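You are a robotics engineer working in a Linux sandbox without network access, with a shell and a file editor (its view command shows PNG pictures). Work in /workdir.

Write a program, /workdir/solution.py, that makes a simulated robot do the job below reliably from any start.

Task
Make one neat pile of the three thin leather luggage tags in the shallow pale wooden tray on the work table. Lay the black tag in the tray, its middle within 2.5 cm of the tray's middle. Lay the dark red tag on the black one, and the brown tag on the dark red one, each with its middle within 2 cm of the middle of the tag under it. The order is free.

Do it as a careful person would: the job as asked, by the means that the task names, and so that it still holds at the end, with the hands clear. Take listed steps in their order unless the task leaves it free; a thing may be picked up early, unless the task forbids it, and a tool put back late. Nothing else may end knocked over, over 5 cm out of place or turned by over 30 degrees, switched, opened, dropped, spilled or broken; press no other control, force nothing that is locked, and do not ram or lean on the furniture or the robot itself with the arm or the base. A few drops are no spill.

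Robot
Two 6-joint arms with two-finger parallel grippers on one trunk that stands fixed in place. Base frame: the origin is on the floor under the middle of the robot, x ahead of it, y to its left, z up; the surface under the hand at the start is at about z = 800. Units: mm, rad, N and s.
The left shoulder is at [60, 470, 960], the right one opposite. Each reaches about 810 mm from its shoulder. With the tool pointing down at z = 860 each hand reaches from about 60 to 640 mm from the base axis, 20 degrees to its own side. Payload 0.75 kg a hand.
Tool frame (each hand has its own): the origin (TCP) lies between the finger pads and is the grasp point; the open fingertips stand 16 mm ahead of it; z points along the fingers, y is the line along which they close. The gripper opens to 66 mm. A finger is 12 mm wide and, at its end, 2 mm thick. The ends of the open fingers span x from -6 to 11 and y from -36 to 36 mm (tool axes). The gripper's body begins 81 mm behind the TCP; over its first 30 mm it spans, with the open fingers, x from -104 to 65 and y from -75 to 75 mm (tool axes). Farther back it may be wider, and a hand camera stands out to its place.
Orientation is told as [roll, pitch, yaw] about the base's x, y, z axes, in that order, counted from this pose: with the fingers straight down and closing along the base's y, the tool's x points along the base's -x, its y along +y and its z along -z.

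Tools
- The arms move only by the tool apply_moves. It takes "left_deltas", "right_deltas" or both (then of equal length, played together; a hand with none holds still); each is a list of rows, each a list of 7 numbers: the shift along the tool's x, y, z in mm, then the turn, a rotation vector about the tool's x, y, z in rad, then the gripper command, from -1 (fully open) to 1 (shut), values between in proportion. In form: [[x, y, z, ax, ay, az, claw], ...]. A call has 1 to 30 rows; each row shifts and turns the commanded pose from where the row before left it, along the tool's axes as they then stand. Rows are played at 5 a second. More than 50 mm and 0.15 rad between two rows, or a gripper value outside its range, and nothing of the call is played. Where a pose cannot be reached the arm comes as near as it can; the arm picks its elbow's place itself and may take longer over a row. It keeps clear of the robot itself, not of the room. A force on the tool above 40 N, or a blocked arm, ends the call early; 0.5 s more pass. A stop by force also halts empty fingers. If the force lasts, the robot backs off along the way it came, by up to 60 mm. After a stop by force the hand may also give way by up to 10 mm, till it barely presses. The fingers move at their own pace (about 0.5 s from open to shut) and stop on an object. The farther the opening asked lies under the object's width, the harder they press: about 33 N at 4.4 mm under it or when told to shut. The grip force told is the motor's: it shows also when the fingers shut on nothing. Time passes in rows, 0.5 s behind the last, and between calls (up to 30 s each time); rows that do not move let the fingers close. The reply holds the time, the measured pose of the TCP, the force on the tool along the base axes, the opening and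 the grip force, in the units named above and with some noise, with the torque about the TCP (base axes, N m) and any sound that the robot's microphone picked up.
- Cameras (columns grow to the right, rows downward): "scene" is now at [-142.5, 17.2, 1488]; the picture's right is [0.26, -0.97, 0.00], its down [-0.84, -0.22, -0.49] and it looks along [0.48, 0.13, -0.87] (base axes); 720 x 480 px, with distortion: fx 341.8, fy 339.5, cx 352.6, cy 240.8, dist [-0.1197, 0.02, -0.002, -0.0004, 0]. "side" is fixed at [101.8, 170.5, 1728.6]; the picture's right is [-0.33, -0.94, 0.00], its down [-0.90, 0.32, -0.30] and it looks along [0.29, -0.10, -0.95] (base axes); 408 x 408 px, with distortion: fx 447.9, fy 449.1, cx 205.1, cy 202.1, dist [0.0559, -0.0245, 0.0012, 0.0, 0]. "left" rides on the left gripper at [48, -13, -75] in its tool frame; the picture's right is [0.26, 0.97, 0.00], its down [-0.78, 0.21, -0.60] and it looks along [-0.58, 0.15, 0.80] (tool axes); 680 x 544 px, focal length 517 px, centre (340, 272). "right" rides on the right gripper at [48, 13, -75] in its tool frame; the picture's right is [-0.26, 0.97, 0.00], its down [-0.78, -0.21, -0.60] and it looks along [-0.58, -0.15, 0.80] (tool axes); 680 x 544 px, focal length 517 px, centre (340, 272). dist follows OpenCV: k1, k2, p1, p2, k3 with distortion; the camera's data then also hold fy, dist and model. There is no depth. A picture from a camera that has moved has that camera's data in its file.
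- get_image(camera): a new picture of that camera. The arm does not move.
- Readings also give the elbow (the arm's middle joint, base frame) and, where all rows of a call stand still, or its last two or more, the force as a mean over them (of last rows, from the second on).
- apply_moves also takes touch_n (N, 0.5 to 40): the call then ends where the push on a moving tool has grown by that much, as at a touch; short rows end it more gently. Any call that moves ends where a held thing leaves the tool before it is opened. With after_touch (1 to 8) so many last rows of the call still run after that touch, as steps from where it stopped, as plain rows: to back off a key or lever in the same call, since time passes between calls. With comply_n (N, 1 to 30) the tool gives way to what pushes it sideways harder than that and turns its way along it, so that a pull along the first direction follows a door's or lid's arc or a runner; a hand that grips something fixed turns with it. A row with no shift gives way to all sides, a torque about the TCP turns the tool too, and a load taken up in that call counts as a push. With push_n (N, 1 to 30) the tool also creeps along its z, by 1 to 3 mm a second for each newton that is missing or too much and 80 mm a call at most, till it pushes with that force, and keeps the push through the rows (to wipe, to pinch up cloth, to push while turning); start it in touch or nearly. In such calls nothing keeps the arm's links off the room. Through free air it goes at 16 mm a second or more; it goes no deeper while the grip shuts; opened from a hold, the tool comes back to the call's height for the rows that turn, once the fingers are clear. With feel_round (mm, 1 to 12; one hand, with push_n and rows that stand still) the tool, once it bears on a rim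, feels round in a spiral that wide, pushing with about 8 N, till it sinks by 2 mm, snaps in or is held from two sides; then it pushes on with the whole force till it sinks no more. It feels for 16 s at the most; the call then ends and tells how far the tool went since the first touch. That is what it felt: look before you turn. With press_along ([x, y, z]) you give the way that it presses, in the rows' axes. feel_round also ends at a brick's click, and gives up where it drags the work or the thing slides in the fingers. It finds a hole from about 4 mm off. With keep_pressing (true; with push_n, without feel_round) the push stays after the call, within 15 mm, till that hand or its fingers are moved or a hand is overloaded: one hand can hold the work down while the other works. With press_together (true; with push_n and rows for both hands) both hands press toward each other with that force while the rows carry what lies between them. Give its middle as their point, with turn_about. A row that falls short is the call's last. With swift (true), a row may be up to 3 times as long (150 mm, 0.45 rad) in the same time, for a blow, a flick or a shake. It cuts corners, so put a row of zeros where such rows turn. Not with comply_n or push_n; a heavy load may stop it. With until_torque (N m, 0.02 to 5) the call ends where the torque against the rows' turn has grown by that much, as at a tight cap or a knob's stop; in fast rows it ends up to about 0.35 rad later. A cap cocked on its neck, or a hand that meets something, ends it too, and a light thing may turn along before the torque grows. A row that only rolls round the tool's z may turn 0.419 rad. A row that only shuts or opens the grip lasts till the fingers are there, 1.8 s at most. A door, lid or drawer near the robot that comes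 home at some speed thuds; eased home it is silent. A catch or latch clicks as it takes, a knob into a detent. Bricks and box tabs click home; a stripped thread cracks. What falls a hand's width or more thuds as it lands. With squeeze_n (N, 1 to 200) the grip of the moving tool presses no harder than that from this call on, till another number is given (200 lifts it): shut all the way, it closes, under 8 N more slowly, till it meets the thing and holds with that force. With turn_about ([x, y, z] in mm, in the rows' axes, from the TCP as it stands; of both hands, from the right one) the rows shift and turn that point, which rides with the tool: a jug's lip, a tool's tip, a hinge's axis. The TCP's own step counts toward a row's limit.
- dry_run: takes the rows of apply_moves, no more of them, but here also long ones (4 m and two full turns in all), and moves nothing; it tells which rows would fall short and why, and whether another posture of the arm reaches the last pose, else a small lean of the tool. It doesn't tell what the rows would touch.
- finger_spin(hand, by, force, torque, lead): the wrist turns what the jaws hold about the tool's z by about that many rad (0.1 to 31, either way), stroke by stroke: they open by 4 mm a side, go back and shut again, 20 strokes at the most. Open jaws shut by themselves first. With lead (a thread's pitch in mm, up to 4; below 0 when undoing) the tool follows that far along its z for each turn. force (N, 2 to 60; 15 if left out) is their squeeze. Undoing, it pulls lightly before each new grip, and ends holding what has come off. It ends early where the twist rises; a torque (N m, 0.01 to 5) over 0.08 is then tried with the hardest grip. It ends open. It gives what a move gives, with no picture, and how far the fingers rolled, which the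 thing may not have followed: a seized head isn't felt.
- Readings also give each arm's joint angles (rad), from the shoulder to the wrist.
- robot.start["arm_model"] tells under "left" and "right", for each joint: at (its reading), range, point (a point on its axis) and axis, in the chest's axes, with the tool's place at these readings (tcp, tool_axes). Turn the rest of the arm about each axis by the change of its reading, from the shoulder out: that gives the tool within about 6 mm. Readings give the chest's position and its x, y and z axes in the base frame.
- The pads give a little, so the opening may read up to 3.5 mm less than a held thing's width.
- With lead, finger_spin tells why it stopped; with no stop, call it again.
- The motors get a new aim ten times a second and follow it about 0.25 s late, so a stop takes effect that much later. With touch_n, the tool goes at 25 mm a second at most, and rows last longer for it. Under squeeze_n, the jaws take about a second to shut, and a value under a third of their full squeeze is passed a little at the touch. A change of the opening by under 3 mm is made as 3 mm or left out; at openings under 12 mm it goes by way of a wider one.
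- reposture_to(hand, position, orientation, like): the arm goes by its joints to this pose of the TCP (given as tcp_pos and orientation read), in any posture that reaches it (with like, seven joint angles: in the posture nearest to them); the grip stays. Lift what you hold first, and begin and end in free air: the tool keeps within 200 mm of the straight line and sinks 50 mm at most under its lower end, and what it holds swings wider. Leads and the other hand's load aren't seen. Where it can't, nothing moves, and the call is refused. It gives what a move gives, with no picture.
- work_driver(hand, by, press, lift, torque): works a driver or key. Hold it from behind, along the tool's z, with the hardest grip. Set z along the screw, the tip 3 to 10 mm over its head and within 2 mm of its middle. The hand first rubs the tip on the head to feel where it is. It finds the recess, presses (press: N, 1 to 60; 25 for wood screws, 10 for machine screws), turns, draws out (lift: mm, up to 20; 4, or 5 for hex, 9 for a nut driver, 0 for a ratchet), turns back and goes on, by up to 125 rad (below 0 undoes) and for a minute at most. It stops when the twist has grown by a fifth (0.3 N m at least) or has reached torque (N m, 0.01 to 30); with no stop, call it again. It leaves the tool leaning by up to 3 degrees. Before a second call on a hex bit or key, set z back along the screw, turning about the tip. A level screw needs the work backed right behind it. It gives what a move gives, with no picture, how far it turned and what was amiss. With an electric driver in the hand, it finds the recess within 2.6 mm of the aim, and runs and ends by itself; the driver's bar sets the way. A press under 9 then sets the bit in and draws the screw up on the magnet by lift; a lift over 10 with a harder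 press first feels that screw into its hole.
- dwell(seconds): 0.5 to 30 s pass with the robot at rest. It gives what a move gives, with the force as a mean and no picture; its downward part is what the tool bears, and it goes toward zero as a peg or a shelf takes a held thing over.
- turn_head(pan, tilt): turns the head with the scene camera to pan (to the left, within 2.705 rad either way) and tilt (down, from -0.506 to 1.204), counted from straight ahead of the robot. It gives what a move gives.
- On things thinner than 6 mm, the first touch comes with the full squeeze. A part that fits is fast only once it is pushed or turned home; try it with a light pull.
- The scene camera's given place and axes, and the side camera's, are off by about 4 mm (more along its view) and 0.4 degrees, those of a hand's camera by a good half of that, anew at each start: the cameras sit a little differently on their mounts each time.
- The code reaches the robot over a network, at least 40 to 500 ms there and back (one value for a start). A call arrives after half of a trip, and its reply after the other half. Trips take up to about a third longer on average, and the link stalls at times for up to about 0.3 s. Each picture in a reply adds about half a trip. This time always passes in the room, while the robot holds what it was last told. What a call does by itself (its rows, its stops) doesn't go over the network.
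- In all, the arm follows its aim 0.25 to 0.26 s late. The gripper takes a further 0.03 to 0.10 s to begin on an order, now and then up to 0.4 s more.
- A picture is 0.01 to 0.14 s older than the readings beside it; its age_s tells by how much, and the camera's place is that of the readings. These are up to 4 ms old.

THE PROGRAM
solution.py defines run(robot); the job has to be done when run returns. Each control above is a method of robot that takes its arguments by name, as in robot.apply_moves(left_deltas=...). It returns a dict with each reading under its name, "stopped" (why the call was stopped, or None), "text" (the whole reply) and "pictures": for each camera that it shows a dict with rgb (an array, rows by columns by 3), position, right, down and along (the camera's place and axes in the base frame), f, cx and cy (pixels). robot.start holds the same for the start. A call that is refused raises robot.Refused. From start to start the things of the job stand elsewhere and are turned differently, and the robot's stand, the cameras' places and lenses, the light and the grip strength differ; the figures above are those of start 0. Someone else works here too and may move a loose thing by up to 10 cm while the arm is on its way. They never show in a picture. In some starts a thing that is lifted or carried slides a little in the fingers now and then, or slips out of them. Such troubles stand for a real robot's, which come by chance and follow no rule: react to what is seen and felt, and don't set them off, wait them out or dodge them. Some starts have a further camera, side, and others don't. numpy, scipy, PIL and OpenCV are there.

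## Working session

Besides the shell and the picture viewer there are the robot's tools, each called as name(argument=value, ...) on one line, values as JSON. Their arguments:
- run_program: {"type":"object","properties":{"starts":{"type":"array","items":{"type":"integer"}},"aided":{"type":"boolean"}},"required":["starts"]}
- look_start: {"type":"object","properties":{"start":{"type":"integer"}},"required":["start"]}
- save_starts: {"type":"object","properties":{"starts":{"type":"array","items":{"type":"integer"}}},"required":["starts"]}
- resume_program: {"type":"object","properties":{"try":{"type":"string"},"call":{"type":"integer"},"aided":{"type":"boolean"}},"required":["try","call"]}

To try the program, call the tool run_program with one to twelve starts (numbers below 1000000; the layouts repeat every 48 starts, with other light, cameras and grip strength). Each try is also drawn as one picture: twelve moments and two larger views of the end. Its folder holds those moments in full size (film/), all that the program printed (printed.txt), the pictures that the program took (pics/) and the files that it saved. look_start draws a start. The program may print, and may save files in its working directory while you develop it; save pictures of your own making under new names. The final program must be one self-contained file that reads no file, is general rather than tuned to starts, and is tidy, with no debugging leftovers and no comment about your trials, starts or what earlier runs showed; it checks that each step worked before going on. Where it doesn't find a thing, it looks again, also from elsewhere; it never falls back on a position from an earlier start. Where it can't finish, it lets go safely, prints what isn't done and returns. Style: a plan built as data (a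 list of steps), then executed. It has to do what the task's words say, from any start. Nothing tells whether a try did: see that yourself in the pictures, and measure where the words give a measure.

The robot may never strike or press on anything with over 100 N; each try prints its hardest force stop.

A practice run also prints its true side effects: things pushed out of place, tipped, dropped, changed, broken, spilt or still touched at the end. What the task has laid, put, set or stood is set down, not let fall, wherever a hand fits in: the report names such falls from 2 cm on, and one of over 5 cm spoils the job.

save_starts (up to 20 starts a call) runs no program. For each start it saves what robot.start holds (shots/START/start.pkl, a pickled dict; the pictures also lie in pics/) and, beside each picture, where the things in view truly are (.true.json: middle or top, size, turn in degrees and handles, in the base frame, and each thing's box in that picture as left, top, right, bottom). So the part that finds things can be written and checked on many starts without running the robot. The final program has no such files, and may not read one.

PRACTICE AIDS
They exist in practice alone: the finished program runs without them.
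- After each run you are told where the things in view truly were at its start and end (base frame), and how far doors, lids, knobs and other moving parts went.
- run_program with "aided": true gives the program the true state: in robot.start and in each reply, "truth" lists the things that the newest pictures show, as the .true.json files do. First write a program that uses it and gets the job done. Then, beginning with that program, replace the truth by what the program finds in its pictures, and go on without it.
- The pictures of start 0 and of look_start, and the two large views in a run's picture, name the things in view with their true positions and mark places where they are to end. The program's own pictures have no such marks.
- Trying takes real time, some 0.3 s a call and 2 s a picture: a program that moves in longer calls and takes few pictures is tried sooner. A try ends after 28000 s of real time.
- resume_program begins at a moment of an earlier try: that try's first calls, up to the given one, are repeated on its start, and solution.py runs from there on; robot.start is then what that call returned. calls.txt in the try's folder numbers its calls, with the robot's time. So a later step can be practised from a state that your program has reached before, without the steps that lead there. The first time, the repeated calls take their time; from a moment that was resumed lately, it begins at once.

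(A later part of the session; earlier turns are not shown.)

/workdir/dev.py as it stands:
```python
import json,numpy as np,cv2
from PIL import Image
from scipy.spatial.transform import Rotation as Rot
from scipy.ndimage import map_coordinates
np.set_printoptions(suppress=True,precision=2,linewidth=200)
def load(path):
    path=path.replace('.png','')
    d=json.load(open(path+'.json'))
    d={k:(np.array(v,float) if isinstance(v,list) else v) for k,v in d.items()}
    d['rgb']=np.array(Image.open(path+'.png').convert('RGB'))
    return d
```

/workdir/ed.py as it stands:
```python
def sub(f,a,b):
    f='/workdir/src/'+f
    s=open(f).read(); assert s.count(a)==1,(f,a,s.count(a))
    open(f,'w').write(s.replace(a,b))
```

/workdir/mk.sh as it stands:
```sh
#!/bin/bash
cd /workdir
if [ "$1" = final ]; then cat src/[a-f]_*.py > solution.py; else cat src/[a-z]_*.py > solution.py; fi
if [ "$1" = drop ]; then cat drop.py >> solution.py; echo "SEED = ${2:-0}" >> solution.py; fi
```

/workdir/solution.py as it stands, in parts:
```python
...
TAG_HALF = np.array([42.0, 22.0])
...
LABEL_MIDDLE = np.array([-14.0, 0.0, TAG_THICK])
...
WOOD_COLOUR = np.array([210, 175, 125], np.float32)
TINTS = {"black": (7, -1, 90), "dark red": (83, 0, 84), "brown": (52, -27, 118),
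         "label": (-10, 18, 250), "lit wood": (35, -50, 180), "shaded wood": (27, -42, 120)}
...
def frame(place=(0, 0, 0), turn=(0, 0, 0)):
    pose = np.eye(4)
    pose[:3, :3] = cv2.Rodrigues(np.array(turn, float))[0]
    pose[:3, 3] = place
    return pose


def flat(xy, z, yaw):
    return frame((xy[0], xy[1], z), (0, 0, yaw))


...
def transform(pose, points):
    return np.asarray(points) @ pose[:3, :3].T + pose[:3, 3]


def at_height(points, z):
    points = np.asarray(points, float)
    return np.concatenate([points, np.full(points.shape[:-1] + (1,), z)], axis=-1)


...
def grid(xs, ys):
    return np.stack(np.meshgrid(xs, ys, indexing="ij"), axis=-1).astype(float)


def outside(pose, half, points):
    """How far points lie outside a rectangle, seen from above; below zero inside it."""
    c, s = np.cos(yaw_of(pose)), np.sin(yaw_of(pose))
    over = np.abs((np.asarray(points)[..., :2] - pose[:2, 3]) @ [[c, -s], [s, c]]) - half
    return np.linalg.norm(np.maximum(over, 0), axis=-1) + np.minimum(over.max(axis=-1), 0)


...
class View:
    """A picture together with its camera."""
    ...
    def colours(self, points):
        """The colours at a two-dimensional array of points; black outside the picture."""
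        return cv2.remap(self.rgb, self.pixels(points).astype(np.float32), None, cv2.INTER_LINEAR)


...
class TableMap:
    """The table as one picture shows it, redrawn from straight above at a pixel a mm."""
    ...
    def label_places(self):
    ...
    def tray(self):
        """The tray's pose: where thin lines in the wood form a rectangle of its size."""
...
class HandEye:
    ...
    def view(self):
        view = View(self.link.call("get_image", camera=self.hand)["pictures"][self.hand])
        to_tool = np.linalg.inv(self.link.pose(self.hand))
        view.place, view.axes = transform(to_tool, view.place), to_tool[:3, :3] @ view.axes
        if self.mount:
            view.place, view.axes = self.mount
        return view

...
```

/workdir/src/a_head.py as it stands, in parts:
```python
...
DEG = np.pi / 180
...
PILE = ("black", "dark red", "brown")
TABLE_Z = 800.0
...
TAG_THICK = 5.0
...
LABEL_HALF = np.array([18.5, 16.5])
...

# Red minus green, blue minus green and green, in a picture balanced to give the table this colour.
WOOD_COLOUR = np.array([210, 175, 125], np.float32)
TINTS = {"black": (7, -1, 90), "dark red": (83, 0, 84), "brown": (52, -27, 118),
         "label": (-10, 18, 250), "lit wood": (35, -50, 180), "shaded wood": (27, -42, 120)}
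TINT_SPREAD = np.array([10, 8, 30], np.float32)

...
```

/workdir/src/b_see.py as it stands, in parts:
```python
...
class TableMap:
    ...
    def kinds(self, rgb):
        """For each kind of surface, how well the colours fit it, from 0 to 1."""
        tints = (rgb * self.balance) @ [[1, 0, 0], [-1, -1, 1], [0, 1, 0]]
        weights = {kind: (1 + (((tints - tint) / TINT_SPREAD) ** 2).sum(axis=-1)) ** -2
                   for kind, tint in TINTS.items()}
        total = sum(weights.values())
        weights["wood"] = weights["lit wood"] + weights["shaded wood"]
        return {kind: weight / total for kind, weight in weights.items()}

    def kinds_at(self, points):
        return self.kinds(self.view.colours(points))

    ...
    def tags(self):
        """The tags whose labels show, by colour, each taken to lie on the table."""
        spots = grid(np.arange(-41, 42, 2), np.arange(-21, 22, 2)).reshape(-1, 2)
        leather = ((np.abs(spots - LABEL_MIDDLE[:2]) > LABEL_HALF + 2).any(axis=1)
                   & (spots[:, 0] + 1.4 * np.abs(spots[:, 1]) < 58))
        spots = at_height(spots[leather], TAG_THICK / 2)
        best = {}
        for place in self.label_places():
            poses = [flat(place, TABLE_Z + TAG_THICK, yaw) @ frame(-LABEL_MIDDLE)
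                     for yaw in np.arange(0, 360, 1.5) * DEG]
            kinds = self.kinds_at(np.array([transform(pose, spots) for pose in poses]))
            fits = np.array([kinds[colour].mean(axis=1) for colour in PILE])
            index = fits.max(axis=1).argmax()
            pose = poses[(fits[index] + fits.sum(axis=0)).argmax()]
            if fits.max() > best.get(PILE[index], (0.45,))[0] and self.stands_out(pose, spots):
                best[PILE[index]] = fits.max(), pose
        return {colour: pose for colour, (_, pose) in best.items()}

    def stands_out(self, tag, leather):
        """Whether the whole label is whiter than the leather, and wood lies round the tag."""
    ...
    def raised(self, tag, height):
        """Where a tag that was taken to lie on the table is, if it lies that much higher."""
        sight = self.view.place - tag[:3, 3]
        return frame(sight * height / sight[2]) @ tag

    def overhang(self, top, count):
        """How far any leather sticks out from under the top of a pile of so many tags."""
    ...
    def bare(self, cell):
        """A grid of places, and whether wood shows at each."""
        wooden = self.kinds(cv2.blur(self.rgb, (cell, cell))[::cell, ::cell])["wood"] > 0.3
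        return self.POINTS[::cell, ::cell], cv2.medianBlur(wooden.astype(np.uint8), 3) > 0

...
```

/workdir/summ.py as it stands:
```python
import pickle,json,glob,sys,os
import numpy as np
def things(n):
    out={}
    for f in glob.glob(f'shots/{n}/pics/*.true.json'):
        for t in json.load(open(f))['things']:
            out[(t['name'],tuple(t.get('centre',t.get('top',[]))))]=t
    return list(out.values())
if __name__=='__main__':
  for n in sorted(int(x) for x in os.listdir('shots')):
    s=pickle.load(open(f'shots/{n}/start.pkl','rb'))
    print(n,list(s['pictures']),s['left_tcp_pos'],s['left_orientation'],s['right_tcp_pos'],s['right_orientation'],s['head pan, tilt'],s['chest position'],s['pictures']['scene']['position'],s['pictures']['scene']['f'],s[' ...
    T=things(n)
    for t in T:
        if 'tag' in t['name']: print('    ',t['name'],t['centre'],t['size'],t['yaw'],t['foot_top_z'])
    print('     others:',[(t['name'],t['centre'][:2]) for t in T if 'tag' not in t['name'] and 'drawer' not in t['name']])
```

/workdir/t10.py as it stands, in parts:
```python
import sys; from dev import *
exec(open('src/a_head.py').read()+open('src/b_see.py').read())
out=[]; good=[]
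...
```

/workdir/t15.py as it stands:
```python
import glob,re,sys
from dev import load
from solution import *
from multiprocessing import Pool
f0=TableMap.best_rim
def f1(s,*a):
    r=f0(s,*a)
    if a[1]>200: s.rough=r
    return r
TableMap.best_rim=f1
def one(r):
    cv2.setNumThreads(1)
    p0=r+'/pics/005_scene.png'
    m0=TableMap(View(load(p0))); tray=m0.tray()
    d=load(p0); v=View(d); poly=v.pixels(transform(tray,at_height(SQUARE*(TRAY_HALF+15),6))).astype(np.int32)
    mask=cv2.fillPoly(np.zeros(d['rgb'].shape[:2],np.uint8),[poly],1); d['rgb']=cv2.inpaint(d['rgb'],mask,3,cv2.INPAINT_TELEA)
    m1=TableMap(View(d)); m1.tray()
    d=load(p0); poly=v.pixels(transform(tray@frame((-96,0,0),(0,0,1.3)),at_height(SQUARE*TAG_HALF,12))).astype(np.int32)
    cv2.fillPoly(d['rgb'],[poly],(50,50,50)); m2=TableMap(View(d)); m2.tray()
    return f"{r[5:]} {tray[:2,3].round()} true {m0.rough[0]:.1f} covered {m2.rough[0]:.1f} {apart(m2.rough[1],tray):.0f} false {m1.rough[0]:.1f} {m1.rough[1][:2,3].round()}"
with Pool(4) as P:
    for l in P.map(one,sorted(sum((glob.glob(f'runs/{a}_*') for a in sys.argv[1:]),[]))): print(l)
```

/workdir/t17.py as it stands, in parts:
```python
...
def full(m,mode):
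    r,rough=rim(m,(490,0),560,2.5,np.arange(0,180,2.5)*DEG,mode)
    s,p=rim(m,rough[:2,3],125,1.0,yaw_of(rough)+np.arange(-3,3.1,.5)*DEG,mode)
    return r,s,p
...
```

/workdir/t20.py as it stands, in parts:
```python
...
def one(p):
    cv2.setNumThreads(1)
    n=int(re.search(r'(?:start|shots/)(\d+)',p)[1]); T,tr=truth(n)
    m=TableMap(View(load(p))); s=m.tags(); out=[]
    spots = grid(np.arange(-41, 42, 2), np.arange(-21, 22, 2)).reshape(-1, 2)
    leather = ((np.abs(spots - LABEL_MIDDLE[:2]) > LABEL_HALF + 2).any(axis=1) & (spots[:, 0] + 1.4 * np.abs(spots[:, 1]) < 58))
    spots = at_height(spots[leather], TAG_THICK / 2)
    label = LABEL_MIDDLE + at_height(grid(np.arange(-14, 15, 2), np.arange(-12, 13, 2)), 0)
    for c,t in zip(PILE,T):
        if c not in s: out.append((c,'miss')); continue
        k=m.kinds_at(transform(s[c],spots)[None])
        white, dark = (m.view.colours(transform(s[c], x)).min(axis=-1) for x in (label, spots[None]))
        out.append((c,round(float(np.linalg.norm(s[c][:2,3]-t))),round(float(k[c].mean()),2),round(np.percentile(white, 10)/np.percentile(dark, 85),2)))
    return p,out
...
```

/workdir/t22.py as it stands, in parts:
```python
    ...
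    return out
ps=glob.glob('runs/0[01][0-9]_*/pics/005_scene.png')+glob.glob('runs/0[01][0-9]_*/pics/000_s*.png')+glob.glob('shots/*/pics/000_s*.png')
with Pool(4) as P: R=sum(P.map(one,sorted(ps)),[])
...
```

```bash
cd /workdir && cat > t23.py <<'E'
import glob,sys,re,json
from dev import load
from solution import *
import solution
from summ import things
def truth(n):
    T=json.load(open(f'shots/{n%48}/pics/000_scene.true.json'))['things']
    tags=[t for t in T if t['name']=='leather luggage tag']
    if len(tags)<3: tags=[t for t in things(n%48) if t['name']=='leather luggage tag']
    return tags
ps=['runs/005_start0/pics/005_scene.png','runs/011_start48/pics/005_scene.png','runs/012_start50/pics/005_scene.png','shots/96/pics/000_scene.png','shots/97/pics/000_scene.png','shots/114/pics/000_scene.png','shots/13/pics/000_scene.png','runs/012_start61/pics/005_scene.png']
rows=[]
for p in ps:
    n=int(re.search(r'(?:start|shots/)(\d+)',p)[1]); m=TableMap(View(load(p))); row=[]
    s=''
    for t in truth(n):
        pose=flat(t['centre'][:2],800,-np.pi/2)
        L=[q for q in m.label_places() if np.linalg.norm(q-t['centre'][:2]-(0,14))<25]
        if L: pose=flat(L[0],805,-np.pi/2)@frame(-LABEL_MIDDLE)
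        a=m.view.colours(transform(pose,at_height(grid(np.arange(-60,60,.6),np.arange(-36,36,.6)),5)))
        row.append(a.transpose(1,0,2))
        c=m.view.colours(transform(pose,at_height(grid(np.arange(12,30,1),np.arange(-14,15,1)),5)))
        tt=(c*m.balance)@[[1,0,0],[-1,-1,1],[0,1,0]]
        s+=f' {np.median(tt.reshape(-1,3),0).round()}'
    print(p,(WOOD_COLOUR/m.balance).round(),s); rows.append(np.hstack(row))
cv2.imwrite('pics/v.png',np.hstack([np.vstack(rows[:4]),np.vstack(rows[4:])])[...,::-1])
E
python t23.py
```

```text
runs/005_start0/pics/005_scene.png [205. 170. 125.]  [ 2.  0. 89.] [70.  0. 93.] [ 43. -23. 117.]
runs/011_start48/pics/005_scene.png [254. 206. 141.]  [ 18. -10. 118.] [ 88.  -9. 116.] [ 69. -35. 126.]
runs/012_start50/pics/005_scene.png [249. 218. 155.]  [ 9. -8. 96.] [ 77.  -9. 104.] [ 53. -32. 130.]
shots/96/pics/000_scene.png [242. 193. 134.]  [ 6. -4. 88.] [ 67.  -4. 100.] [ 46. -26. 121.]
shots/97/pics/000_scene.png [231. 192. 133.]  [ 3.  2. 88.] [70.  1. 82.] [ 52. -32. 118.]
shots/114/pics/000_scene.png [240. 217. 166.]  [ 21. -14. 103.] [ 96. -11.  76.] [ 65. -36. 131.]
shots/13/pics/000_scene.png [220. 177. 125.]  [ 5. -3. 89.] [74. -4. 83.] [ 42. -25. 115.]
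runs/012_start61/pics/005_scene.png [255. 235. 167.]  [21. -6. 98.] [92. -6. 92.] [ 67. -29. 126.]
```

View /workdir/pics/v.png

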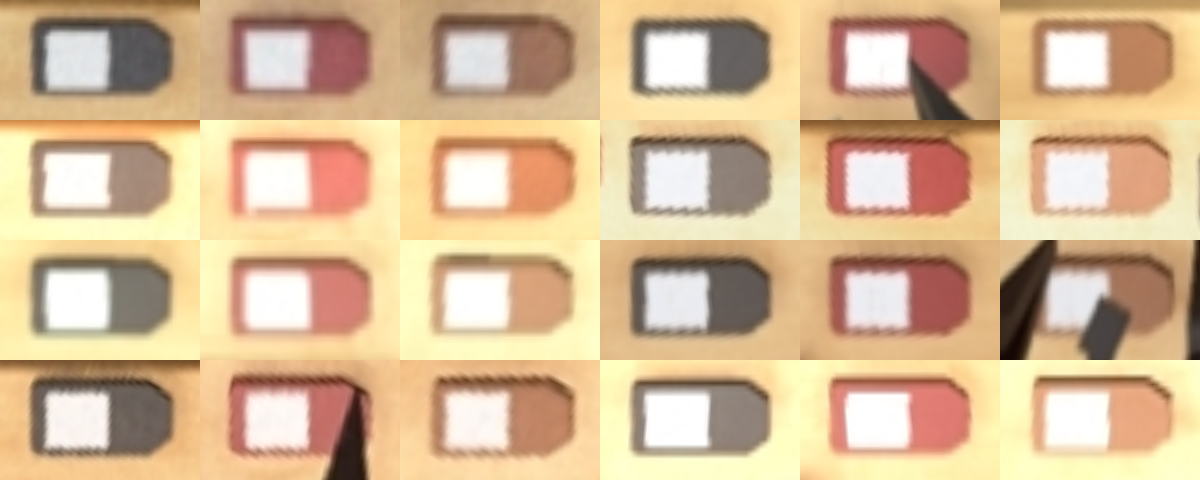

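```bash
cd /workdir && python - <<'E'
from ed import sub
sub('a_head.py','"black": (7, -1, 90), "dark red": (83, 0, 84), "brown": (52, -27, 118)','"black": (8, -2, 90), "dark red": (78, -1, 88), "brown": (51, -27, 118)')
sub('b_see.py','''        spots = at_height(spots[leather], TAG_THICK / 2)
        best = {}
''','''        spots = at_height(spots[leather], TAG_THICK / 2)
        nose = (np.abs(spots[:, :2] - (21, 0)) < (13, 16)).all(axis=1)
        best = {}
''')
sub('b_see.py','''            index = fits.max(axis=1).argmax()
            pose = poses[(fits[index] + fits.sum(axis=0)).argmax()]
            if fits.max() > best.get(PILE[index], (0.45,))[0] and self.stands_out(pose, spots):
                best[PILE[index]] = fits.max(), pose
''','''            turn = (fits[fits.max(axis=1).argmax()] + fits.sum(axis=0)).argmax()
            fit, colour = max((kinds[colour][turn, nose].mean(), colour) for colour in PILE)
            fit *= fits[:, turn].sum()
            if fit > best.get(colour, (0.35,))[0] and self.stands_out(poses[turn], spots):
                best[colour] = fit, poses[turn]
''')
s=open('t20.py').read()
s=s.replace("round(float(k[c].mean()),2)","round(float(k[c][0,(np.abs(spots[:, :2] - (21, 0)) < (13, 16)).all(axis=1)].mean()*sum(k[x].mean() for x in PILE)),2)")
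open('t20.py','w').write(s)
E
./mk.sh && (for a in runs scene side; do echo == $a; timeout 180 python t20.py $a; done) | cut -c1-150
cat > t24.py <<'E'
# all candidates with fits on all scene pictures of runs: look for false positives
import glob,sys,re
from dev import load
from solution import *
from multiprocessing import Pool
def one(p):
    cv2.setNumThreads(1)
    self=TableMap(View(load(p)))
    spots = grid(np.arange(-41, 42, 2), np.arange(-21, 22, 2)).reshape(-1, 2)
    leather = ((np.abs(spots - LABEL_MIDDLE[:2]) > LABEL_HALF + 2).any(axis=1) & (spots[:, 0] + 1.4 * np.abs(spots[:, 1]) < 58))
    spots = at_height(spots[leather], TAG_THICK / 2)
    nose = (np.abs(spots[:, :2] - (21, 0)) < (13, 16)).all(axis=1)
    out=[]
    for place in self.label_places():
        poses = [flat(place, TABLE_Z + TAG_THICK, yaw) @ frame(-LABEL_MIDDLE) for yaw in np.arange(0, 360, 1.5) * DEG]
        kinds = self.kinds_at(np.array([transform(pose, spots) for pose in poses]))
        fits = np.array([kinds[colour].mean(axis=1) for colour in PILE])
        turn = (fits[fits.max(axis=1).argmax()] + fits.sum(axis=0)).argmax()
        fit, colour = max((kinds[colour][turn, nose].mean(), colour) for colour in PILE)
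        fit *= fits[:, turn].sum()
        out.append((colour,round(float(fit),2),bool(self.stands_out(poses[turn],spots)),place.round().tolist()))
    return p,out
ps=sorted(glob.glob('runs/00[89]_*/pics/*_s[ci]*.png')+glob.glob('runs/01*/pics/*_s[ci]*.png')+glob.glob('shots/*/pics/000_s*.png'))
with Pool(4) as P: R=P.map(one,ps)
print(len(R))
for p,o in R:
    acc=[x for x in o if x[1]>0.35 and x[2]]
    odd=[x for x in o if (x[2] and 0.15<x[1]<0.6) or (not x[2] and x[1]>0.5)]
    dup=len(acc)-len({x[0] for x in acc})
    if odd or dup: print(p.replace('/pics',''),odd,'DUP '+str(acc) if dup else '')
E
timeout 500 python t24.py | cut -c1-220 | head -70
```

```text
== runs
34
== scene
100 | dark red miss
102 | brown 2 0.59 1.99
109 | brown miss
114 | black 7 0.57 1.93
13 | brown miss
4 | dark red miss
40
== side
110 | black miss
114 | dark red miss
115 | brown miss
13 | black miss
19 | dark red miss
5 | brown miss
40
513
runs/008_start8/000_scene.png [('black', 0.7, False, [667.0, 185.0])] 
runs/008_start8/139_scene.png [('black', 0.63, False, [327.0, -539.0])] 
runs/008_start8/187_scene.png [('black', 0.65, False, [328.0, -540.0])] 
runs/009_start13/000_scene.png [] DUP [('dark red', 0.95, True, [470.0, -142.0]), ('black', 0.93, True, [430.0, 92.0]), ('black', 0.67, True, [573.0, 188.0])]
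runs/009_start13/079_scene.png [('black', 0.84, False, [664.0, -19.0])] 
runs/009_start13/167_scene.png [('black', 0.84, False, [661.0, -18.0])] 
runs/009_start15/000_side.png [('black', 0.96, False, [144.0, 536.0])] 
runs/009_start5/000_side.png [('brown', 0.66, False, [262.0, 276.0])] 
runs/009_start6/000_scene.png [('black', 0.96, False, [703.0, 139.0])] 
runs/009_start6/000_side.png [('black', 0.75, False, [367.0, -144.0])] 
runs/010_start12/000_scene.png [('black', 0.8, False, [697.0, 516.0])] 
runs/010_start12/000_side.png [('black', 0.94, False, [219.0, -137.0])] 
runs/010_start12/190_scene.png [('black', 0.85, False, [608.0, 177.0])] 
runs/010_start17/035_scene.png [('brown', 0.33, True, [469.0, 253.0])] 
runs/010_start17/099_scene.png [('black', 0.27, True, [469.0, 253.0])] 
runs/010_start17/197_scene.png [('brown', 0.33, True, [469.0, 253.0])] 
runs/010_start18/000_scene.png [('black', 0.95, False, [674.0, -10.0])] 
runs/010_start19/000_side.png [] DUP [('black', 0.67, True, [389.0, -236.0]), ('brown', 0.79, True, [298.0, 192.0]), ('black', 0.89, True, [242.0, 17.0])]
runs/010_start19/094_scene.png [('black', 0.94, False, [510.0, -105.0])] 
runs/010_start4/113_scene.png [('black', 0.86, False, [582.0, 112.0])] 
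runs/011_start48/010_side.png [('black', 0.82, False, [260.0, 508.0])] 
runs/011_start48/040_side.png [('black', 0.8, False, [257.0, 512.0])] 
runs/011_start48/082_side.png [('black', 0.8, False, [258.0, 513.0])] 
runs/011_start48/126_side.png [('black', 0.82, False, [254.0, 515.0])] 
runs/011_start48/152_side.png [('black', 0.8, False, [251.0, 515.0])] 
runs/011_start48/194_side.png [('black', 0.84, False, [247.0, 517.0])] 
runs/011_start48/195_side.png [('black', 0.85, False, [247.0, 517.0])] 
runs/011_start48/237_side.png [('black', 0.82, False, [255.0, 513.0])] 
runs/011_start48/262_side.png [('black', 0.8, False, [254.0, 515.0])] 
runs/011_start48/297_side.png [('black', 0.82, False, [255.0, 509.0])] 
runs/011_start48/298_side.png [('black', 0.82, False, [255.0, 509.0])] 
runs/011_start48/338_side.png [('black', 0.82, False, [253.0, 516.0])] 
runs/011_start48/339_side.png [('black', 0.82, False, [253.0, 516.0])] 
runs/011_start58/075_scene.png [('black', 0.84, False, [517.0, 64.0])] 
runs/011_start62/387_scene.png [('black', 0.82, False, [794.0, -109.0]), ('black', 0.92, False, [574.0, -124.0])] 
runs/012_start50/000_scene.png [('black', 0.85, False, [348.0, -538.0])] 
runs/012_start50/036_scene.png [('black', 0.76, False, [565.0, 40.0])] 
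runs/012_start50/038_scene.png [('black', 0.76, False, [569.0, 40.0])] 
runs/012_start50/040_scene.png [('black', 0.76, False, [561.0, 41.0])] 
runs/012_start61/000_scene.png [('black', 0.81, False, [791.0, -319.0])] 
shots/100/000_scene.png [('black', 0.83, False, [794.0, 546.0])] 
shots/100/000_side.png [('black', 0.95, False, [150.0, 538.0])] 
shots/102/000_scene.png [('brown', 0.59, True, [366.0, 161.0])] 
shots/106/000_scene.png [] DUP [('black', 0.82, True, [558.0, 123.0]), ('dark red', 0.96, True, [464.0, -248.0]), ('black', 0.92, True, [295.0, -162.0]), ('brown', 0.83, True, [266.0, 159.0])]
shots/107/000_scene.png [('black', 0.87, False, [790.0, -360.0])] 
shots/111/000_side.png [('black', 0.96, False, [143.0, 544.0])] 
shots/114/000_scene.png [('black', 0.57, True, [425.0, -100.0])] 
shots/114/000_side.png [('black', 0.94, False, [339.0, -307.0])] 
shots/115/000_scene.png [('black', 0.95, False, [650.0, 69.0])] 
shots/12/000_scene.png [('black', 0.8, False, [697.0, 516.0])] 
shots/12/000_side.png [('black', 0.94, False, [219.0, -137.0])] 
shots/13/000_scene.png [] DUP [('dark red', 0.95, True, [470.0, -142.0]), ('black', 0.93, True, [430.0, 92.0]), ('black', 0.67, True, [573.0, 188.0])]
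shots/15/000_side.png [('black', 0.96, False, [144.0, 536.0])] 
shots/18/000_scene.png [('black', 0.95, False, [674.0, -10.0])] 
shots/19/000_side.png [] DUP [('black', 0.67, True, [389.0, -236.0]), ('brown', 0.79, True, [298.0, 192.0]), ('black', 0.89, True, [242.0, 17.0])]
shots/2/000_side.png [('black', 0.94, False, [146.0, 540.0])] 
shots/5/000_side.png [('brown', 0.66, False, [262.0, 276.0])] 
shots/6/000_scene.png [('black', 0.96, False, [703.0, 139.0])] 
shots/6/000_side.png [('black', 0.75, False, [367.0, -144.0])] 
shots/8/000_scene.png [('black', 0.7, False, [667.0, 185.0])] 
shots/96/000_scene.png [('black', 0.83, False, [313.0, -536.0])] 
shots/99/000_side.png [('black', 0.96, False, [152.0, 544.0])] 
```

```bash
cd /workdir && cat > t25.py <<'E'
from dev import load
from solution import *
L=[('runs/009_start13/pics/000_scene.png',(573,188)),('runs/010_start17/pics/035_scene.png',(469,253)),('runs/010_start19/pics/000_side.png',(389,-236)),('shots/106/pics/000_scene.png',(558,123)),('runs/011_start48/pics/010_side.png',(260,508)),('runs/008_start8/pics/139_scene.png',(327,-539))]
ims=[]
for p,q in L:
    m=TableMap(View(load(p)))
    ims.append(m.view.colours(at_height(grid(np.arange(-100,100,1.0),np.arange(-100,100,1.0))+q,805)))
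cv2.imwrite('pics/v.png',np.hstack(ims)[...,::-1])
E
python t25.py
```

```text
(no output)
```

View /workdir/pics/v.png

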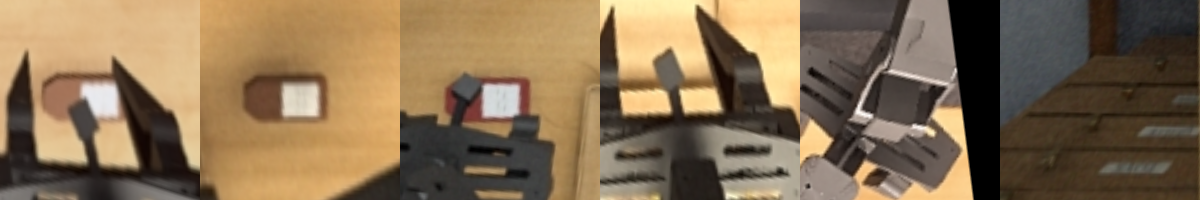

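```bash
cd /workdir && cat > t26.py <<'E'
# collect nose colours + local wood + label colours for every real tag in every scene/side picture
import glob,sys,re,pickle
from dev import load
from solution import *
from multiprocessing import Pool
def one(p):
    cv2.setNumThreads(1)
    self=TableMap(View(load(p)))
    spots = grid(np.arange(-41, 42, 2), np.arange(-21, 22, 2)).reshape(-1, 2)
    leather = ((np.abs(spots - LABEL_MIDDLE[:2]) > LABEL_HALF + 2).any(axis=1) & (spots[:, 0] + 1.4 * np.abs(spots[:, 1]) < 58))
    spots = at_height(spots[leather], TAG_THICK / 2)
    nose = (np.abs(spots[:, :2] - (21, 0)) < (13, 16)).all(axis=1)
    out=[]
    for place in self.label_places():
        poses = [flat(place, TABLE_Z + TAG_THICK, yaw) @ frame(-LABEL_MIDDLE) for yaw in np.arange(0, 360, 1.5) * DEG]
        kinds = self.kinds_at(np.array([transform(pose, spots) for pose in poses]))
        fits = np.array([kinds[colour].mean(axis=1) for colour in PILE])
        turn = (fits[fits.max(axis=1).argmax()] + fits.sum(axis=0)).argmax()
        fit, colour = max((kinds[colour][turn, nose].mean(), colour) for colour in PILE)
        fit *= fits[:, turn].sum(); tag=poses[turn]
        if self.stands_out(tag,spots):
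            c=np.median(self.view.colours(transform(tag,spots[nose])[None])[0],0)
            around = transform(tag, at_height(grid(np.arange(-63, 64, 3), np.arange(-42, 43, 3)), 0))
            w=np.median(self.view.colours(around)[outside(tag, TAG_HALF, around) > 8],0)
            label = LABEL_MIDDLE + at_height(grid(np.arange(-14, 15, 2), np.arange(-12, 13, 2)), 0)
            l=np.median(self.view.colours(transform(tag,label)).reshape(-1,3),0)
            out.append((p,colour,fit,place,c,w,l,WOOD_COLOUR/self.balance))
    return out
ps=sorted(glob.glob('runs/00[4-9]_*/pics/*_s[ci]*.png')+glob.glob('runs/0[1-9]*/pics/*_s[ci]*.png')+glob.glob('shots/*/pics/000_s*.png'))
with Pool(4) as P: R=sum(P.map(one,ps),[])
pickle.dump(R,open('pics/col2.pkl','wb'))
M=[[1,0,0],[-1,-1,1],[0,1,0]]
print(len(R))
for p,colour,fit,place,c,w,l,g in sorted(R,key=lambda r:r[5][1]/r[7][1])[:25]:
    print(p.replace('/pics','').replace('runs/',''),colour,round(fit,2),'shade',round(w[1]/g[1],2),((c*WOOD_COLOUR/g)@M).round(),((c*WOOD_COLOUR/w)@M).round(),((c*WOOD_COLOUR/g*g[1]/w[1])@M).round(),(l*WOOD_COLOUR/g).round())
E
timeout 550 python t26.py
```

```text
1409
shots/96/000_side.png black 0.92 shade 0.44 [ 8.  3. 74.] [ 39. -49. 171.] [ 19.   7. 171.] [211. 231. 258.]
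010_start18/000_side.png dark red 0.98 shade 0.45 [75.  4. 76.] [241. -49. 170.] [169.   9. 170.] [253. 265. 298.]
shots/18/000_side.png dark red 0.98 shade 0.45 [75.  4. 76.] [241. -49. 170.] [169.   9. 170.] [253. 265. 298.]
010_start14/078_scene.png black 0.92 shade 0.45 [ 4. -2. 59.] [-27. -41. 131.] [ 10.  -3. 131.] [239. 245. 254.]
shots/106/000_scene.png black 0.82 shade 0.47 [ 8. -4. 31.] [ 25. -21.  66.] [ 18. -10.  66.] [211. 184. 140.]
010_start17/038_scene.png black 0.93 shade 0.47 [-3.  4. 52.] [ 11. -26. 112.] [ -6.   8. 112.] [222. 231. 251.]
012_start61/409_scene.png black 0.7 shade 0.49 [ 21. -11.  50.] [ 25. -30. 101.] [ 43. -22. 101.] [211. 197. 198.]
010_start12/138_scene.png black 0.82 shade 0.52 [18. -5. 35.] [ 25. -16.  67.] [35. -9. 67.] [166. 169. 182.]
011_start62/105_scene.png black 0.9 shade 0.54 [ 9. -5. 57.] [-10. -34. 107.] [ 16.  -9. 107.] [223. 210. 198.]
008_start8/000_side.png brown 0.91 shade 0.54 [ 50. -24. 119.] [116. -99. 220.] [ 93. -44. 220.] [259. 268. 289.]
shots/8/000_side.png brown 0.91 shade 0.54 [ 50. -24. 119.] [116. -99. 220.] [ 93. -44. 220.] [259. 268. 289.]
010_start17/035_scene.png black 0.94 shade 0.55 [-1.  4. 44.] [ 3. -5. 80.] [-2.  7. 80.] [195. 201. 219.]
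011_start62/033_scene.png black 0.98 shade 0.57 [ 1. -1. 96.] [ -1.  -7. 167.] [  1.  -1. 167.] [223. 212. 200.]
006_start2/079_scene.png black 0.73 shade 0.62 [ 1.  0. 55.] [-3. -9. 88.] [ 2.  0. 88.] [247. 251. 264.]
012_start61/175_scene.png black 0.63 shade 0.63 [23. -6. 60.] [ 31. -20.  96.] [37. -9. 96.] [211. 197. 200.]
010_start14/034_scene.png black 0.96 shade 0.69 [ 0.  1. 76.] [  3.  -4. 109.] [  0.   2. 109.] [241. 249. 257.]
012_start59/166_scene.png brown 0.6 shade 0.77 [ 42. -27. 124.] [ 46. -37. 162.] [ 54. -35. 162.] [230. 233. 240.]
009_start13/034_scene.png black 0.86 shade 0.77 [ 7. -6. 55.] [ 10. -12.  71.] [ 9. -8. 71.] [226. 235. 244.]
010_start12/043_scene.png black 0.91 shade 0.78 [ 6. -6. 43.] [  7. -11.  56.] [ 7. -7. 56.] [173. 179. 194.]
shots/97/000_side.png dark red 0.98 shade 0.84 [74.  3. 74.] [84.  6. 88.] [88.  3. 88.] [232. 242. 258.]
011_start51/224_scene.png brown 0.79 shade 0.85 [ 45. -27. 117.] [ 52. -42. 138.] [ 53. -32. 138.] [236. 243. 249.]
011_start48/262_side.png brown 0.92 shade 0.89 [ 50. -27. 109.] [ 56. -34. 122.] [ 57. -30. 122.] [225. 241. 272.]
010_start17/035_scene.png brown 0.33 shade 0.89 [ 33. -15.  81.] [ 36. -18.  90.] [ 37. -17.  90.] [239. 248. 266.]
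010_start17/197_scene.png brown 0.33 shade 0.89 [ 32. -15.  82.] [ 36. -18.  91.] [ 36. -17.  91.] [233. 242. 261.]
010_start18/034_scene.png dark red 0.96 shade 0.9 [75. -1. 65.] [78.  5. 73.] [83. -1. 73.] [241. 248. 265.]
```

```bash
cd /workdir && cat > t27.py <<'E'
import pickle
from solution import *
R=pickle.load(open('pics/col2.pkl','rb'))
M=[[1,0,0],[-1,-1,1],[0,1,0]]
for p,colour,fit,place,c,w,l,g in sorted(R,key=lambda r:r[2])[:22]:
    print(p.replace('/pics','').replace('runs/',''),colour,round(fit,2),place.round(),'shade',round(w[1]/g[1],2),((c*WOOD_COLOUR/g)@M).round(),c,g)
print()
for p,colour,fit,place,c,w,l,g in R:
    if '010_start17' in p and abs(place[0]-469)<5:
        print(p.replace('/pics','').replace('runs/',''),colour,round(fit,2),place.round(),'shade',round(w[1]/g[1],2),((c*WOOD_COLOUR/g)@M).round(),c,g)
im=np.full((450,1260,3),255,np.uint8)
for p,colour,fit,place,c,w,l,g in R:
    t=(c*WOOD_COLOUR/g)@M; col=[(0,0,0),(0,0,255),(0,140,200)][PILE.index(colour)]
    cv2.circle(im,(int(60+3*t[0]),int(100-5*t[1])),2,col,1)
    cv2.circle(im,(int(480+3*t[0]),int(480-2.2*t[2])),2,col,1)
    cv2.circle(im,(int(1150+4*t[1]),int(480-2.2*t[2])),2,col,1)
    t=(w*WOOD_COLOUR/g)@M; col=(0,180,0)
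    cv2.circle(im,(int(60+3*t[0]),int(100-5*t[1])),1,col,1)
    cv2.circle(im,(int(480+3*t[0]),int(480-2.2*t[2])),1,col,1)
    cv2.circle(im,(int(1150+4*t[1]),int(480-2.2*t[2])),1,col,1)
for t in TINTS.values():
    cv2.drawMarker(im,(int(60+3*t[0]),int(100-5*t[1])),(255,0,0),0,16,2); cv2.drawMarker(im,(int(480+3*t[0]),int(480-2.2*t[2])),(255,0,0),0,16,2); cv2.drawMarker(im,(int(1150+4*t[1]),int(480-2.2*t[2])),(255,0,0),0,16,2)
cv2.imwrite('pics/v.png',im)
E
python t27.py
```

```text
010_start17/099_scene.png black 0.27 [469. 253.] shade 0.9 [ 32. -15.  77.] [102.  67.  46.] [197. 152.  93.]
010_start17/035_scene.png brown 0.33 [469. 253.] shade 0.89 [ 33. -15.  81.] [106.  70.  48.] [196. 152.  92.]
010_start17/197_scene.png brown 0.33 [469. 253.] shade 0.89 [ 32. -15.  82.] [107.  71.  49.] [197. 152.  92.]
shots/114/000_scene.png black 0.57 [ 425. -100.] shade 1.07 [ 21. -14. 103.] [142. 128. 119.] [240. 217. 166.]
004_start0/040_scene.png brown 0.57 [456. 342.] shade 0.95 [ 38. -19. 106.] [140. 102.  85.] [204. 168. 122.]
shots/102/000_scene.png brown 0.59 [366. 161.] shade 1.13 [ 76. -35. 134.] [254. 172. 122.] [254. 224. 154.]
012_start59/166_scene.png brown 0.6 [559.  37.] shade 0.77 [ 42. -27. 124.] [181. 133. 100.] [229. 187. 128.]
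shots/103/000_side.png brown 0.6 [228. 330.] shade 1.21 [ 60. -38. 139.] [214. 138.  85.] [226. 174. 105.]
shots/103/000_scene.png brown 0.6 [232. 326.] shade 1.11 [ 60. -38. 126.] [218. 145.  90.] [246. 202. 129.]
004_start0/161_scene.png brown 0.61 [456. 342.] shade 0.95 [ 39. -19. 106.] [141. 102.  85.] [204. 168. 122.]
shots/107/000_scene.png brown 0.62 [496. 220.] shade 1.1 [ 39. -23. 123.] [158. 118.  98.] [205. 168. 123.]
012_start61/175_scene.png black 0.63 [668. -17.] shade 0.63 [23. -6. 60.] [101.   78.   69.5] [254. 226. 159.]
011_start48/007_scene.png black 0.63 [286. 143.] shade 1.23 [ 20.  -9. 124.] [173. 146. 129.] [253. 206. 140.]
009_start15/000_scene.png brown 0.64 [486. 200.] shade 1.02 [ 39. -21. 113.] [163. 116.  94.] [224. 179. 127.]
shots/15/000_scene.png brown 0.64 [486. 200.] shade 1.02 [ 39. -21. 113.] [163. 116.  94.] [224. 179. 127.]
010_start14/000_side.png brown 0.64 [364. 156.] shade 1.13 [ 49. -18. 122.] [145. 100.  74.] [178. 143.  89.]
shots/14/000_side.png brown 0.64 [364. 156.] shade 1.13 [ 49. -18. 122.] [145. 100.  74.] [178. 143.  89.]
shots/96/000_scene.png dark red 0.65 [525. -64.] shade 1.04 [ 68.  -4. 100.] [193. 110. 103.] [242. 193. 134.]
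011_start62/000_side.png brown 0.65 [358. 150.] shade 1.12 [ 47. -29. 129.] [184. 136. 108.] [220. 185. 136.]
011_start48/005_scene.png black 0.66 [286. 144.] shade 1.23 [ 19. -10. 118.] [166. 139. 122.] [254. 206. 141.]
005_start0/007_scene.png brown 0.66 [457. 342.] shade 1.07 [ 42. -23. 117.] [156. 114.  94.] [207. 171. 126.]
010_start19/000_side.png black 0.67 [ 389. -236.] shade 1.06 [29.  6. 74.] [83. 57. 54.] [170. 135.  85.]

010_start17/000_scene.png brown 0.67 [468. 255.] shade 0.99 [ 42. -22.  98.] [131.  85.  57.] [197. 152.  94.]
010_start17/005_scene.png brown 0.82 [469. 253.] shade 1.12 [ 52. -28. 114.] [158. 101.  65.] [200. 155.  94.]
010_start17/035_scene.png brown 0.33 [469. 253.] shade 0.89 [ 33. -15.  81.] [106.  70.  48.] [196. 152.  92.]
010_start17/074_scene.png brown 0.83 [469. 253.] shade 1.12 [ 54. -26. 112.] [157.  99.  64.] [198. 154.  93.]
010_start17/099_scene.png black 0.27 [469. 253.] shade 0.9 [ 32. -15.  77.] [102.  67.  46.] [197. 152.  93.]
010_start17/121_scene.png brown 0.84 [469. 253.] shade 1.12 [ 53. -28. 114.] [157. 100.  64.] [198. 154.  93.]
010_start17/172_scene.png brown 0.83 [469. 253.] shade 1.12 [ 53. -26. 112.] [156.5  99.   64. ] [199. 154.  93.]
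010_start17/197_scene.png brown 0.33 [469. 253.] shade 0.89 [ 32. -15.  82.] [107.  71.  49.] [197. 152.  92.]
010_start17/213_scene.png brown 0.83 [469. 253.] shade 1.12 [ 53. -27. 111.] [156.  98.  63.] [199. 154.  93.]
```

View /workdir/pics/v.png

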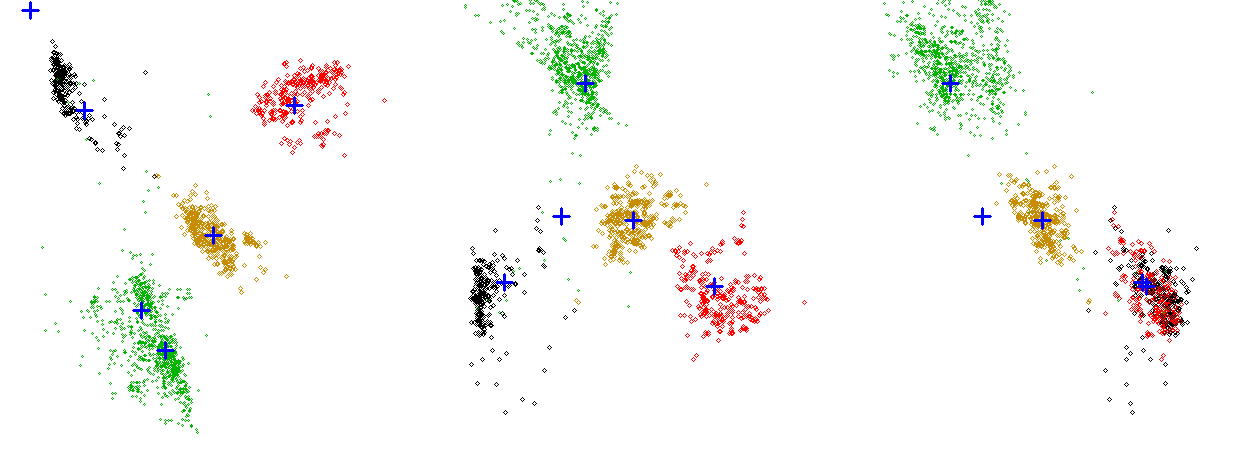

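```bash
cd /workdir && cat > t28.py <<'E'
# overhang on the last survey picture of each run (all three piled), and tray scores
import glob,sys
from dev import load
from solution import *
from multiprocessing import Pool
def one(r):
    cv2.setNumThreads(1)
    p=sorted(glob.glob(r+'/pics/*_s[ci]*.png'))[-1]
    m=TableMap(View(load(p))); s=m.tags()
    if list(s)!=['brown']: return r[5:].replace('_start',':')+str(list(s))
    return r[5:].replace('_start',':')+f" {m.overhang(m.raised(s['brown'],14),3):.1f} {m.bare(8)[1].mean():.3f}"
with Pool(4) as P: print(' | '.join(P.map(one,sorted(glob.glob('runs/00[89]_*')+glob.glob('runs/0[1-9]*')))))
E
python t28.py; python - <<'E'
from ed import sub
sub('a_head.py','''# Red minus green, blue minus green and green, in a picture balanced to give the table this colour.
WOOD_COLOUR = np.array([210, 175, 125], np.float32)
TINTS = {"black": (8, -2, 90), "dark red": (78, -1, 88), "brown": (51, -27, 118),
         "label": (-10, 18, 250), "lit wood": (35, -50, 180), "shaded wood": (27, -42, 120)}
''','''# Pictures are balanced to give the table this colour. A tint is red minus green, blue minus
# green and green; each kind of surface has one in strong and one in weak light.
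WOOD_COLOUR = np.array([210, 175, 125], np.float32)
TINTS = {"black": [(17, -8, 108), (1, 3, 78)],
         "dark red": [(88, -1, 90), (68, 0, 76)],
         "brown": [(58, -30, 124), (41, -21, 100)],
         "label": [(-10, 18, 250), (-5, 14, 210)],
         "wood": [(35, -50, 180), (27, -42, 120)]}
''')
sub('b_see.py','''        weights = {kind: (1 + (((tints - tint) / TINT_SPREAD) ** 2).sum(axis=-1)) ** -2
                   for kind, tint in TINTS.items()}
        total = sum(weights.values())
        weights["wood"] = weights["lit wood"] + weights["shaded wood"]
''','''
        def closeness(tint):
            return (1 + (((tints - tint) / TINT_SPREAD) ** 2).sum(axis=-1)) ** -2

        weights = {kind: sum(map(closeness, pair)) for kind, pair in TINTS.items()}
        total = sum(weights.values())
''')
sub('b_see.py','(0.35,)','(0.4,)')
E
./mk.sh; python t28.py; timeout 400 python t26.py | head -1;  python t27.py 2>/dev/null | head -14
```

```text
008:11['brown', 'black', 'dark red'] | 008:3 -0.0 0.708 | 008:7 1.5 0.789 | 008:8 6.7 0.715 | 009:1 -0.0 0.711 | 009:10 -0.1 0.800 | 009:11 -0.1 0.682 | 009:13 3.5 0.665 | 009:15 -0.0 0.736 | 009:5 -0.0 0.769 | 009:6 -0.2 0.677 | 009:9 -0.1 0.738 | 010:1 -0.0 0.710 | 010:12 -0.2 0.657 | 010:14 -0.0 0.706 | 010:16 2.7 0.765 | 010:17 0.3 0.728 | 010:18 2.6 0.651 | 010:19 -0.0 0.749 | 010:4 1.9 0.663 | 011:48 2.0 0.505 | 011:51 6.1 0.685 | 011:58 1.6 0.748 | 011:62 -0.1 0.718 | 012:50 4.1 0.526 | 012:59 1.6 0.680 | 012:61 2.1 0.608 | 012:63 0.7 0.729
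008:11['brown', 'black', 'dark red'] | 008:3 -0.0 0.646 | 008:7 1.5 0.696 | 008:8 6.7 0.660 | 009:1 -0.0 0.670 | 009:10 -0.0 0.739 | 009:11 -0.0 0.641 | 009:13 3.5 0.599 | 009:15 -0.0 0.657 | 009:5 -0.0 0.710 | 009:6 -0.0 0.632 | 009:9 -0.0 0.656 | 010:1 -0.0 0.668 | 010:12 -0.2 0.624 | 010:14 -0.6 0.681 | 010:16 2.7 0.687 | 010:17 0.3 0.688 | 010:18 2.7 0.620 | 010:19 -0.0 0.733 | 010:4 3.8 0.622 | 011:48 2.0 0.492 | 011:51 7.6 0.634 | 011:58 1.8 0.703 | 011:62 -0.1 0.670 | 012:50 7.0 0.512 | 012:59 2.8 0.619 | 012:61 2.1 0.557 | 012:63 2.2 0.652
1402
010_start17/099_scene.png brown 0.57 [469. 253.] shade 0.9 [ 32. -15.  77.] [102.  67.  46.] [197. 152.  93.]
010_start19/000_side.png black 0.64 [ 389. -236.] shade 1.06 [29.  6. 74.] [83. 57. 54.] [170. 135.  85.]
shots/19/000_side.png black 0.64 [ 389. -236.] shade 1.06 [29.  6. 74.] [83. 57. 54.] [170. 135.  85.]
010_start17/035_scene.png brown 0.65 [469. 253.] shade 0.89 [ 33. -15.  81.] [106.  70.  48.] [196. 152.  92.]
010_start14/000_side.png brown 0.65 [364. 156.] shade 1.13 [ 49. -18. 122.] [145. 100.  74.] [178. 143.  89.]
shots/14/000_side.png brown 0.65 [364. 156.] shade 1.13 [ 49. -18. 122.] [145. 100.  74.] [178. 143.  89.]
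011_start62/000_side.png brown 0.65 [358. 150.] shade 1.12 [ 47. -29. 129.] [184. 136. 108.] [220. 185. 136.]
010_start17/197_scene.png brown 0.66 [469. 253.] shade 0.89 [ 32. -15.  82.] [107.  71.  49.] [197. 152.  92.]
shots/96/000_scene.png dark red 0.69 [525. -64.] shade 1.04 [ 68.  -4. 100.] [193. 110. 103.] [242. 193. 134.]
006_start2/079_scene.png black 0.7 [516. 234.] shade 0.89 [ 7. -1. 58.] [66.5 58.5 53.5] [214. 175. 117.]
009_start10/000_side.png brown 0.7 [260. 162.] shade 1.18 [ 49. -29. 131.] [191. 138. 101.] [223. 185. 124.]
shots/10/000_side.png brown 0.7 [260. 162.] shade 1.18 [ 49. -29. 131.] [191. 138. 101.] [223. 185. 124.]
012_start59/097_scene.png brown 0.71 [498. 228.] shade 1.14 [ 48. -29. 122.] [185. 130.  95.] [229. 187. 128.]
012_start59/033_scene.png brown 0.72 [498. 228.] shade 1.16 [ 47. -29. 124.] [184. 130.  95.] [226. 184. 125.]
```

```bash
cd /workdir && timeout 550 python t15.py 008 009 010 011 012
```

```text
multiprocessing.pool.RemoteTraceback: 
"""
Traceback (most recent call last):
  File "/workdir/t15.py", line 15, in one
    d=load(p0); v=View(d); poly=v.pixels(transform(tray,at_height(SQUARE*(TRAY_HALF+15),6))).astype(np.int32)
                                         ~~~~~~~~~^^^^^^^^^^^^^^^^^^^^^^^^^^^^^^^^^^^^^^^^^
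  File "/workdir/solution.py", line 92, in transform
    return np.asarray(points) @ pose[:3, :3].T + pose[:3, 3]
                                ~~~~^^^^^^^^
TypeError: 'NoneType' object is not subscriptable
"""

The above exception was the direct cause of the following exception:

Traceback (most recent call last):
  File "/workdir/t15.py", line 22, in <module>
    for l in P.map(one,sorted(sum((glob.glob(f'runs/{a}_*') for a in sys.argv[1:]),[]))): print(l)
             ~~~~~^^^^^^^^^^^^^^^^^^^^^^^^^^^^^^^^^^^^^^^^^^^^^^^^^^^^^^^^^^^^^^^^^^^^^^
TypeError: 'NoneType' object is not subscriptable
```

```bash
cd /workdir && cat > t29.py <<'E'
import glob,re,sys
from dev import load
import solution
from solution import *
from multiprocessing import Pool
f0=TableMap.best_rim
def f1(s,*a):
    r=f0(s,*a)
    if a[1]>200: s.rough=r
    return r
TableMap.best_rim=f1
NEW=dict(TINTS)
OLD={"black": [(1, 3, 86)], "dark red": [(76, 2, 82)], "brown": [(47, -25, 116)],"label": [(-10, 18, 250)], "wood": [(35, -50, 180), (27, -42, 120)]}
def one(r):
    cv2.setNumThreads(1); s=r[5:].replace('_start',':'); ims=[]
    for T in (OLD,NEW):
        solution.TINTS=T
        m=TableMap(View(load(r+'/pics/005_scene.png'))); m.tray(); s+=f' {m.rough[0]:.1f}'
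        ims.append(np.dstack([(m.kinds(m.rgb[::3,::3])['wood']*255).astype(np.uint8)]*3))
    return s,np.hstack([m.rgb[::3,::3]]+ims),m.rough[0]
with Pool(4) as P: R=P.map(one,sorted(sum((glob.glob(f'runs/{a}_*') for a in sys.argv[1:]),[])))
print(' | '.join(r[0] for r in R))
R.sort(key=lambda r:r[2]); print([r[0] for r in R[:3]])
cv2.imwrite('pics/v.png',np.vstack([r[1] for r in R[:3]])[...,::-1])
E
timeout 550 python t29.py 008 009 010 011 012
```

```text
008:11 -2.0 -2.0 | 008:3 -1.2 -1.2 | 008:7 -1.5 -1.5 | 008:8 -1.7 -1.8 | 009:1 -1.8 -1.8 | 009:10 -1.4 -1.4 | 009:11 -2.4 -2.4 | 009:13 -1.6 -1.7 | 009:15 -1.5 -1.5 | 009:5 -2.4 -2.4 | 009:6 -1.3 -1.3 | 009:9 -1.9 -1.9 | 010:1 -1.8 -1.8 | 010:12 -1.8 -1.8 | 010:14 -1.6 -1.6 | 010:16 -1.3 -1.4 | 010:17 -3.2 -3.2 | 010:18 -1.3 -1.3 | 010:19 -2.2 -2.2 | 010:4 -1.6 -1.6 | 011:48 -2.9 -3.6 | 011:51 -1.4 -1.4 | 011:58 -1.3 -1.4 | 011:62 -1.5 -1.7 | 012:50 -1.5 -1.5 | 012:59 -1.8 -1.8 | 012:61 -3.1 -3.7 | 012:63 -4.8 -4.8
['012:63 -4.8 -4.8', '012:61 -3.1 -3.7', '011:48 -2.9 -3.6']
```

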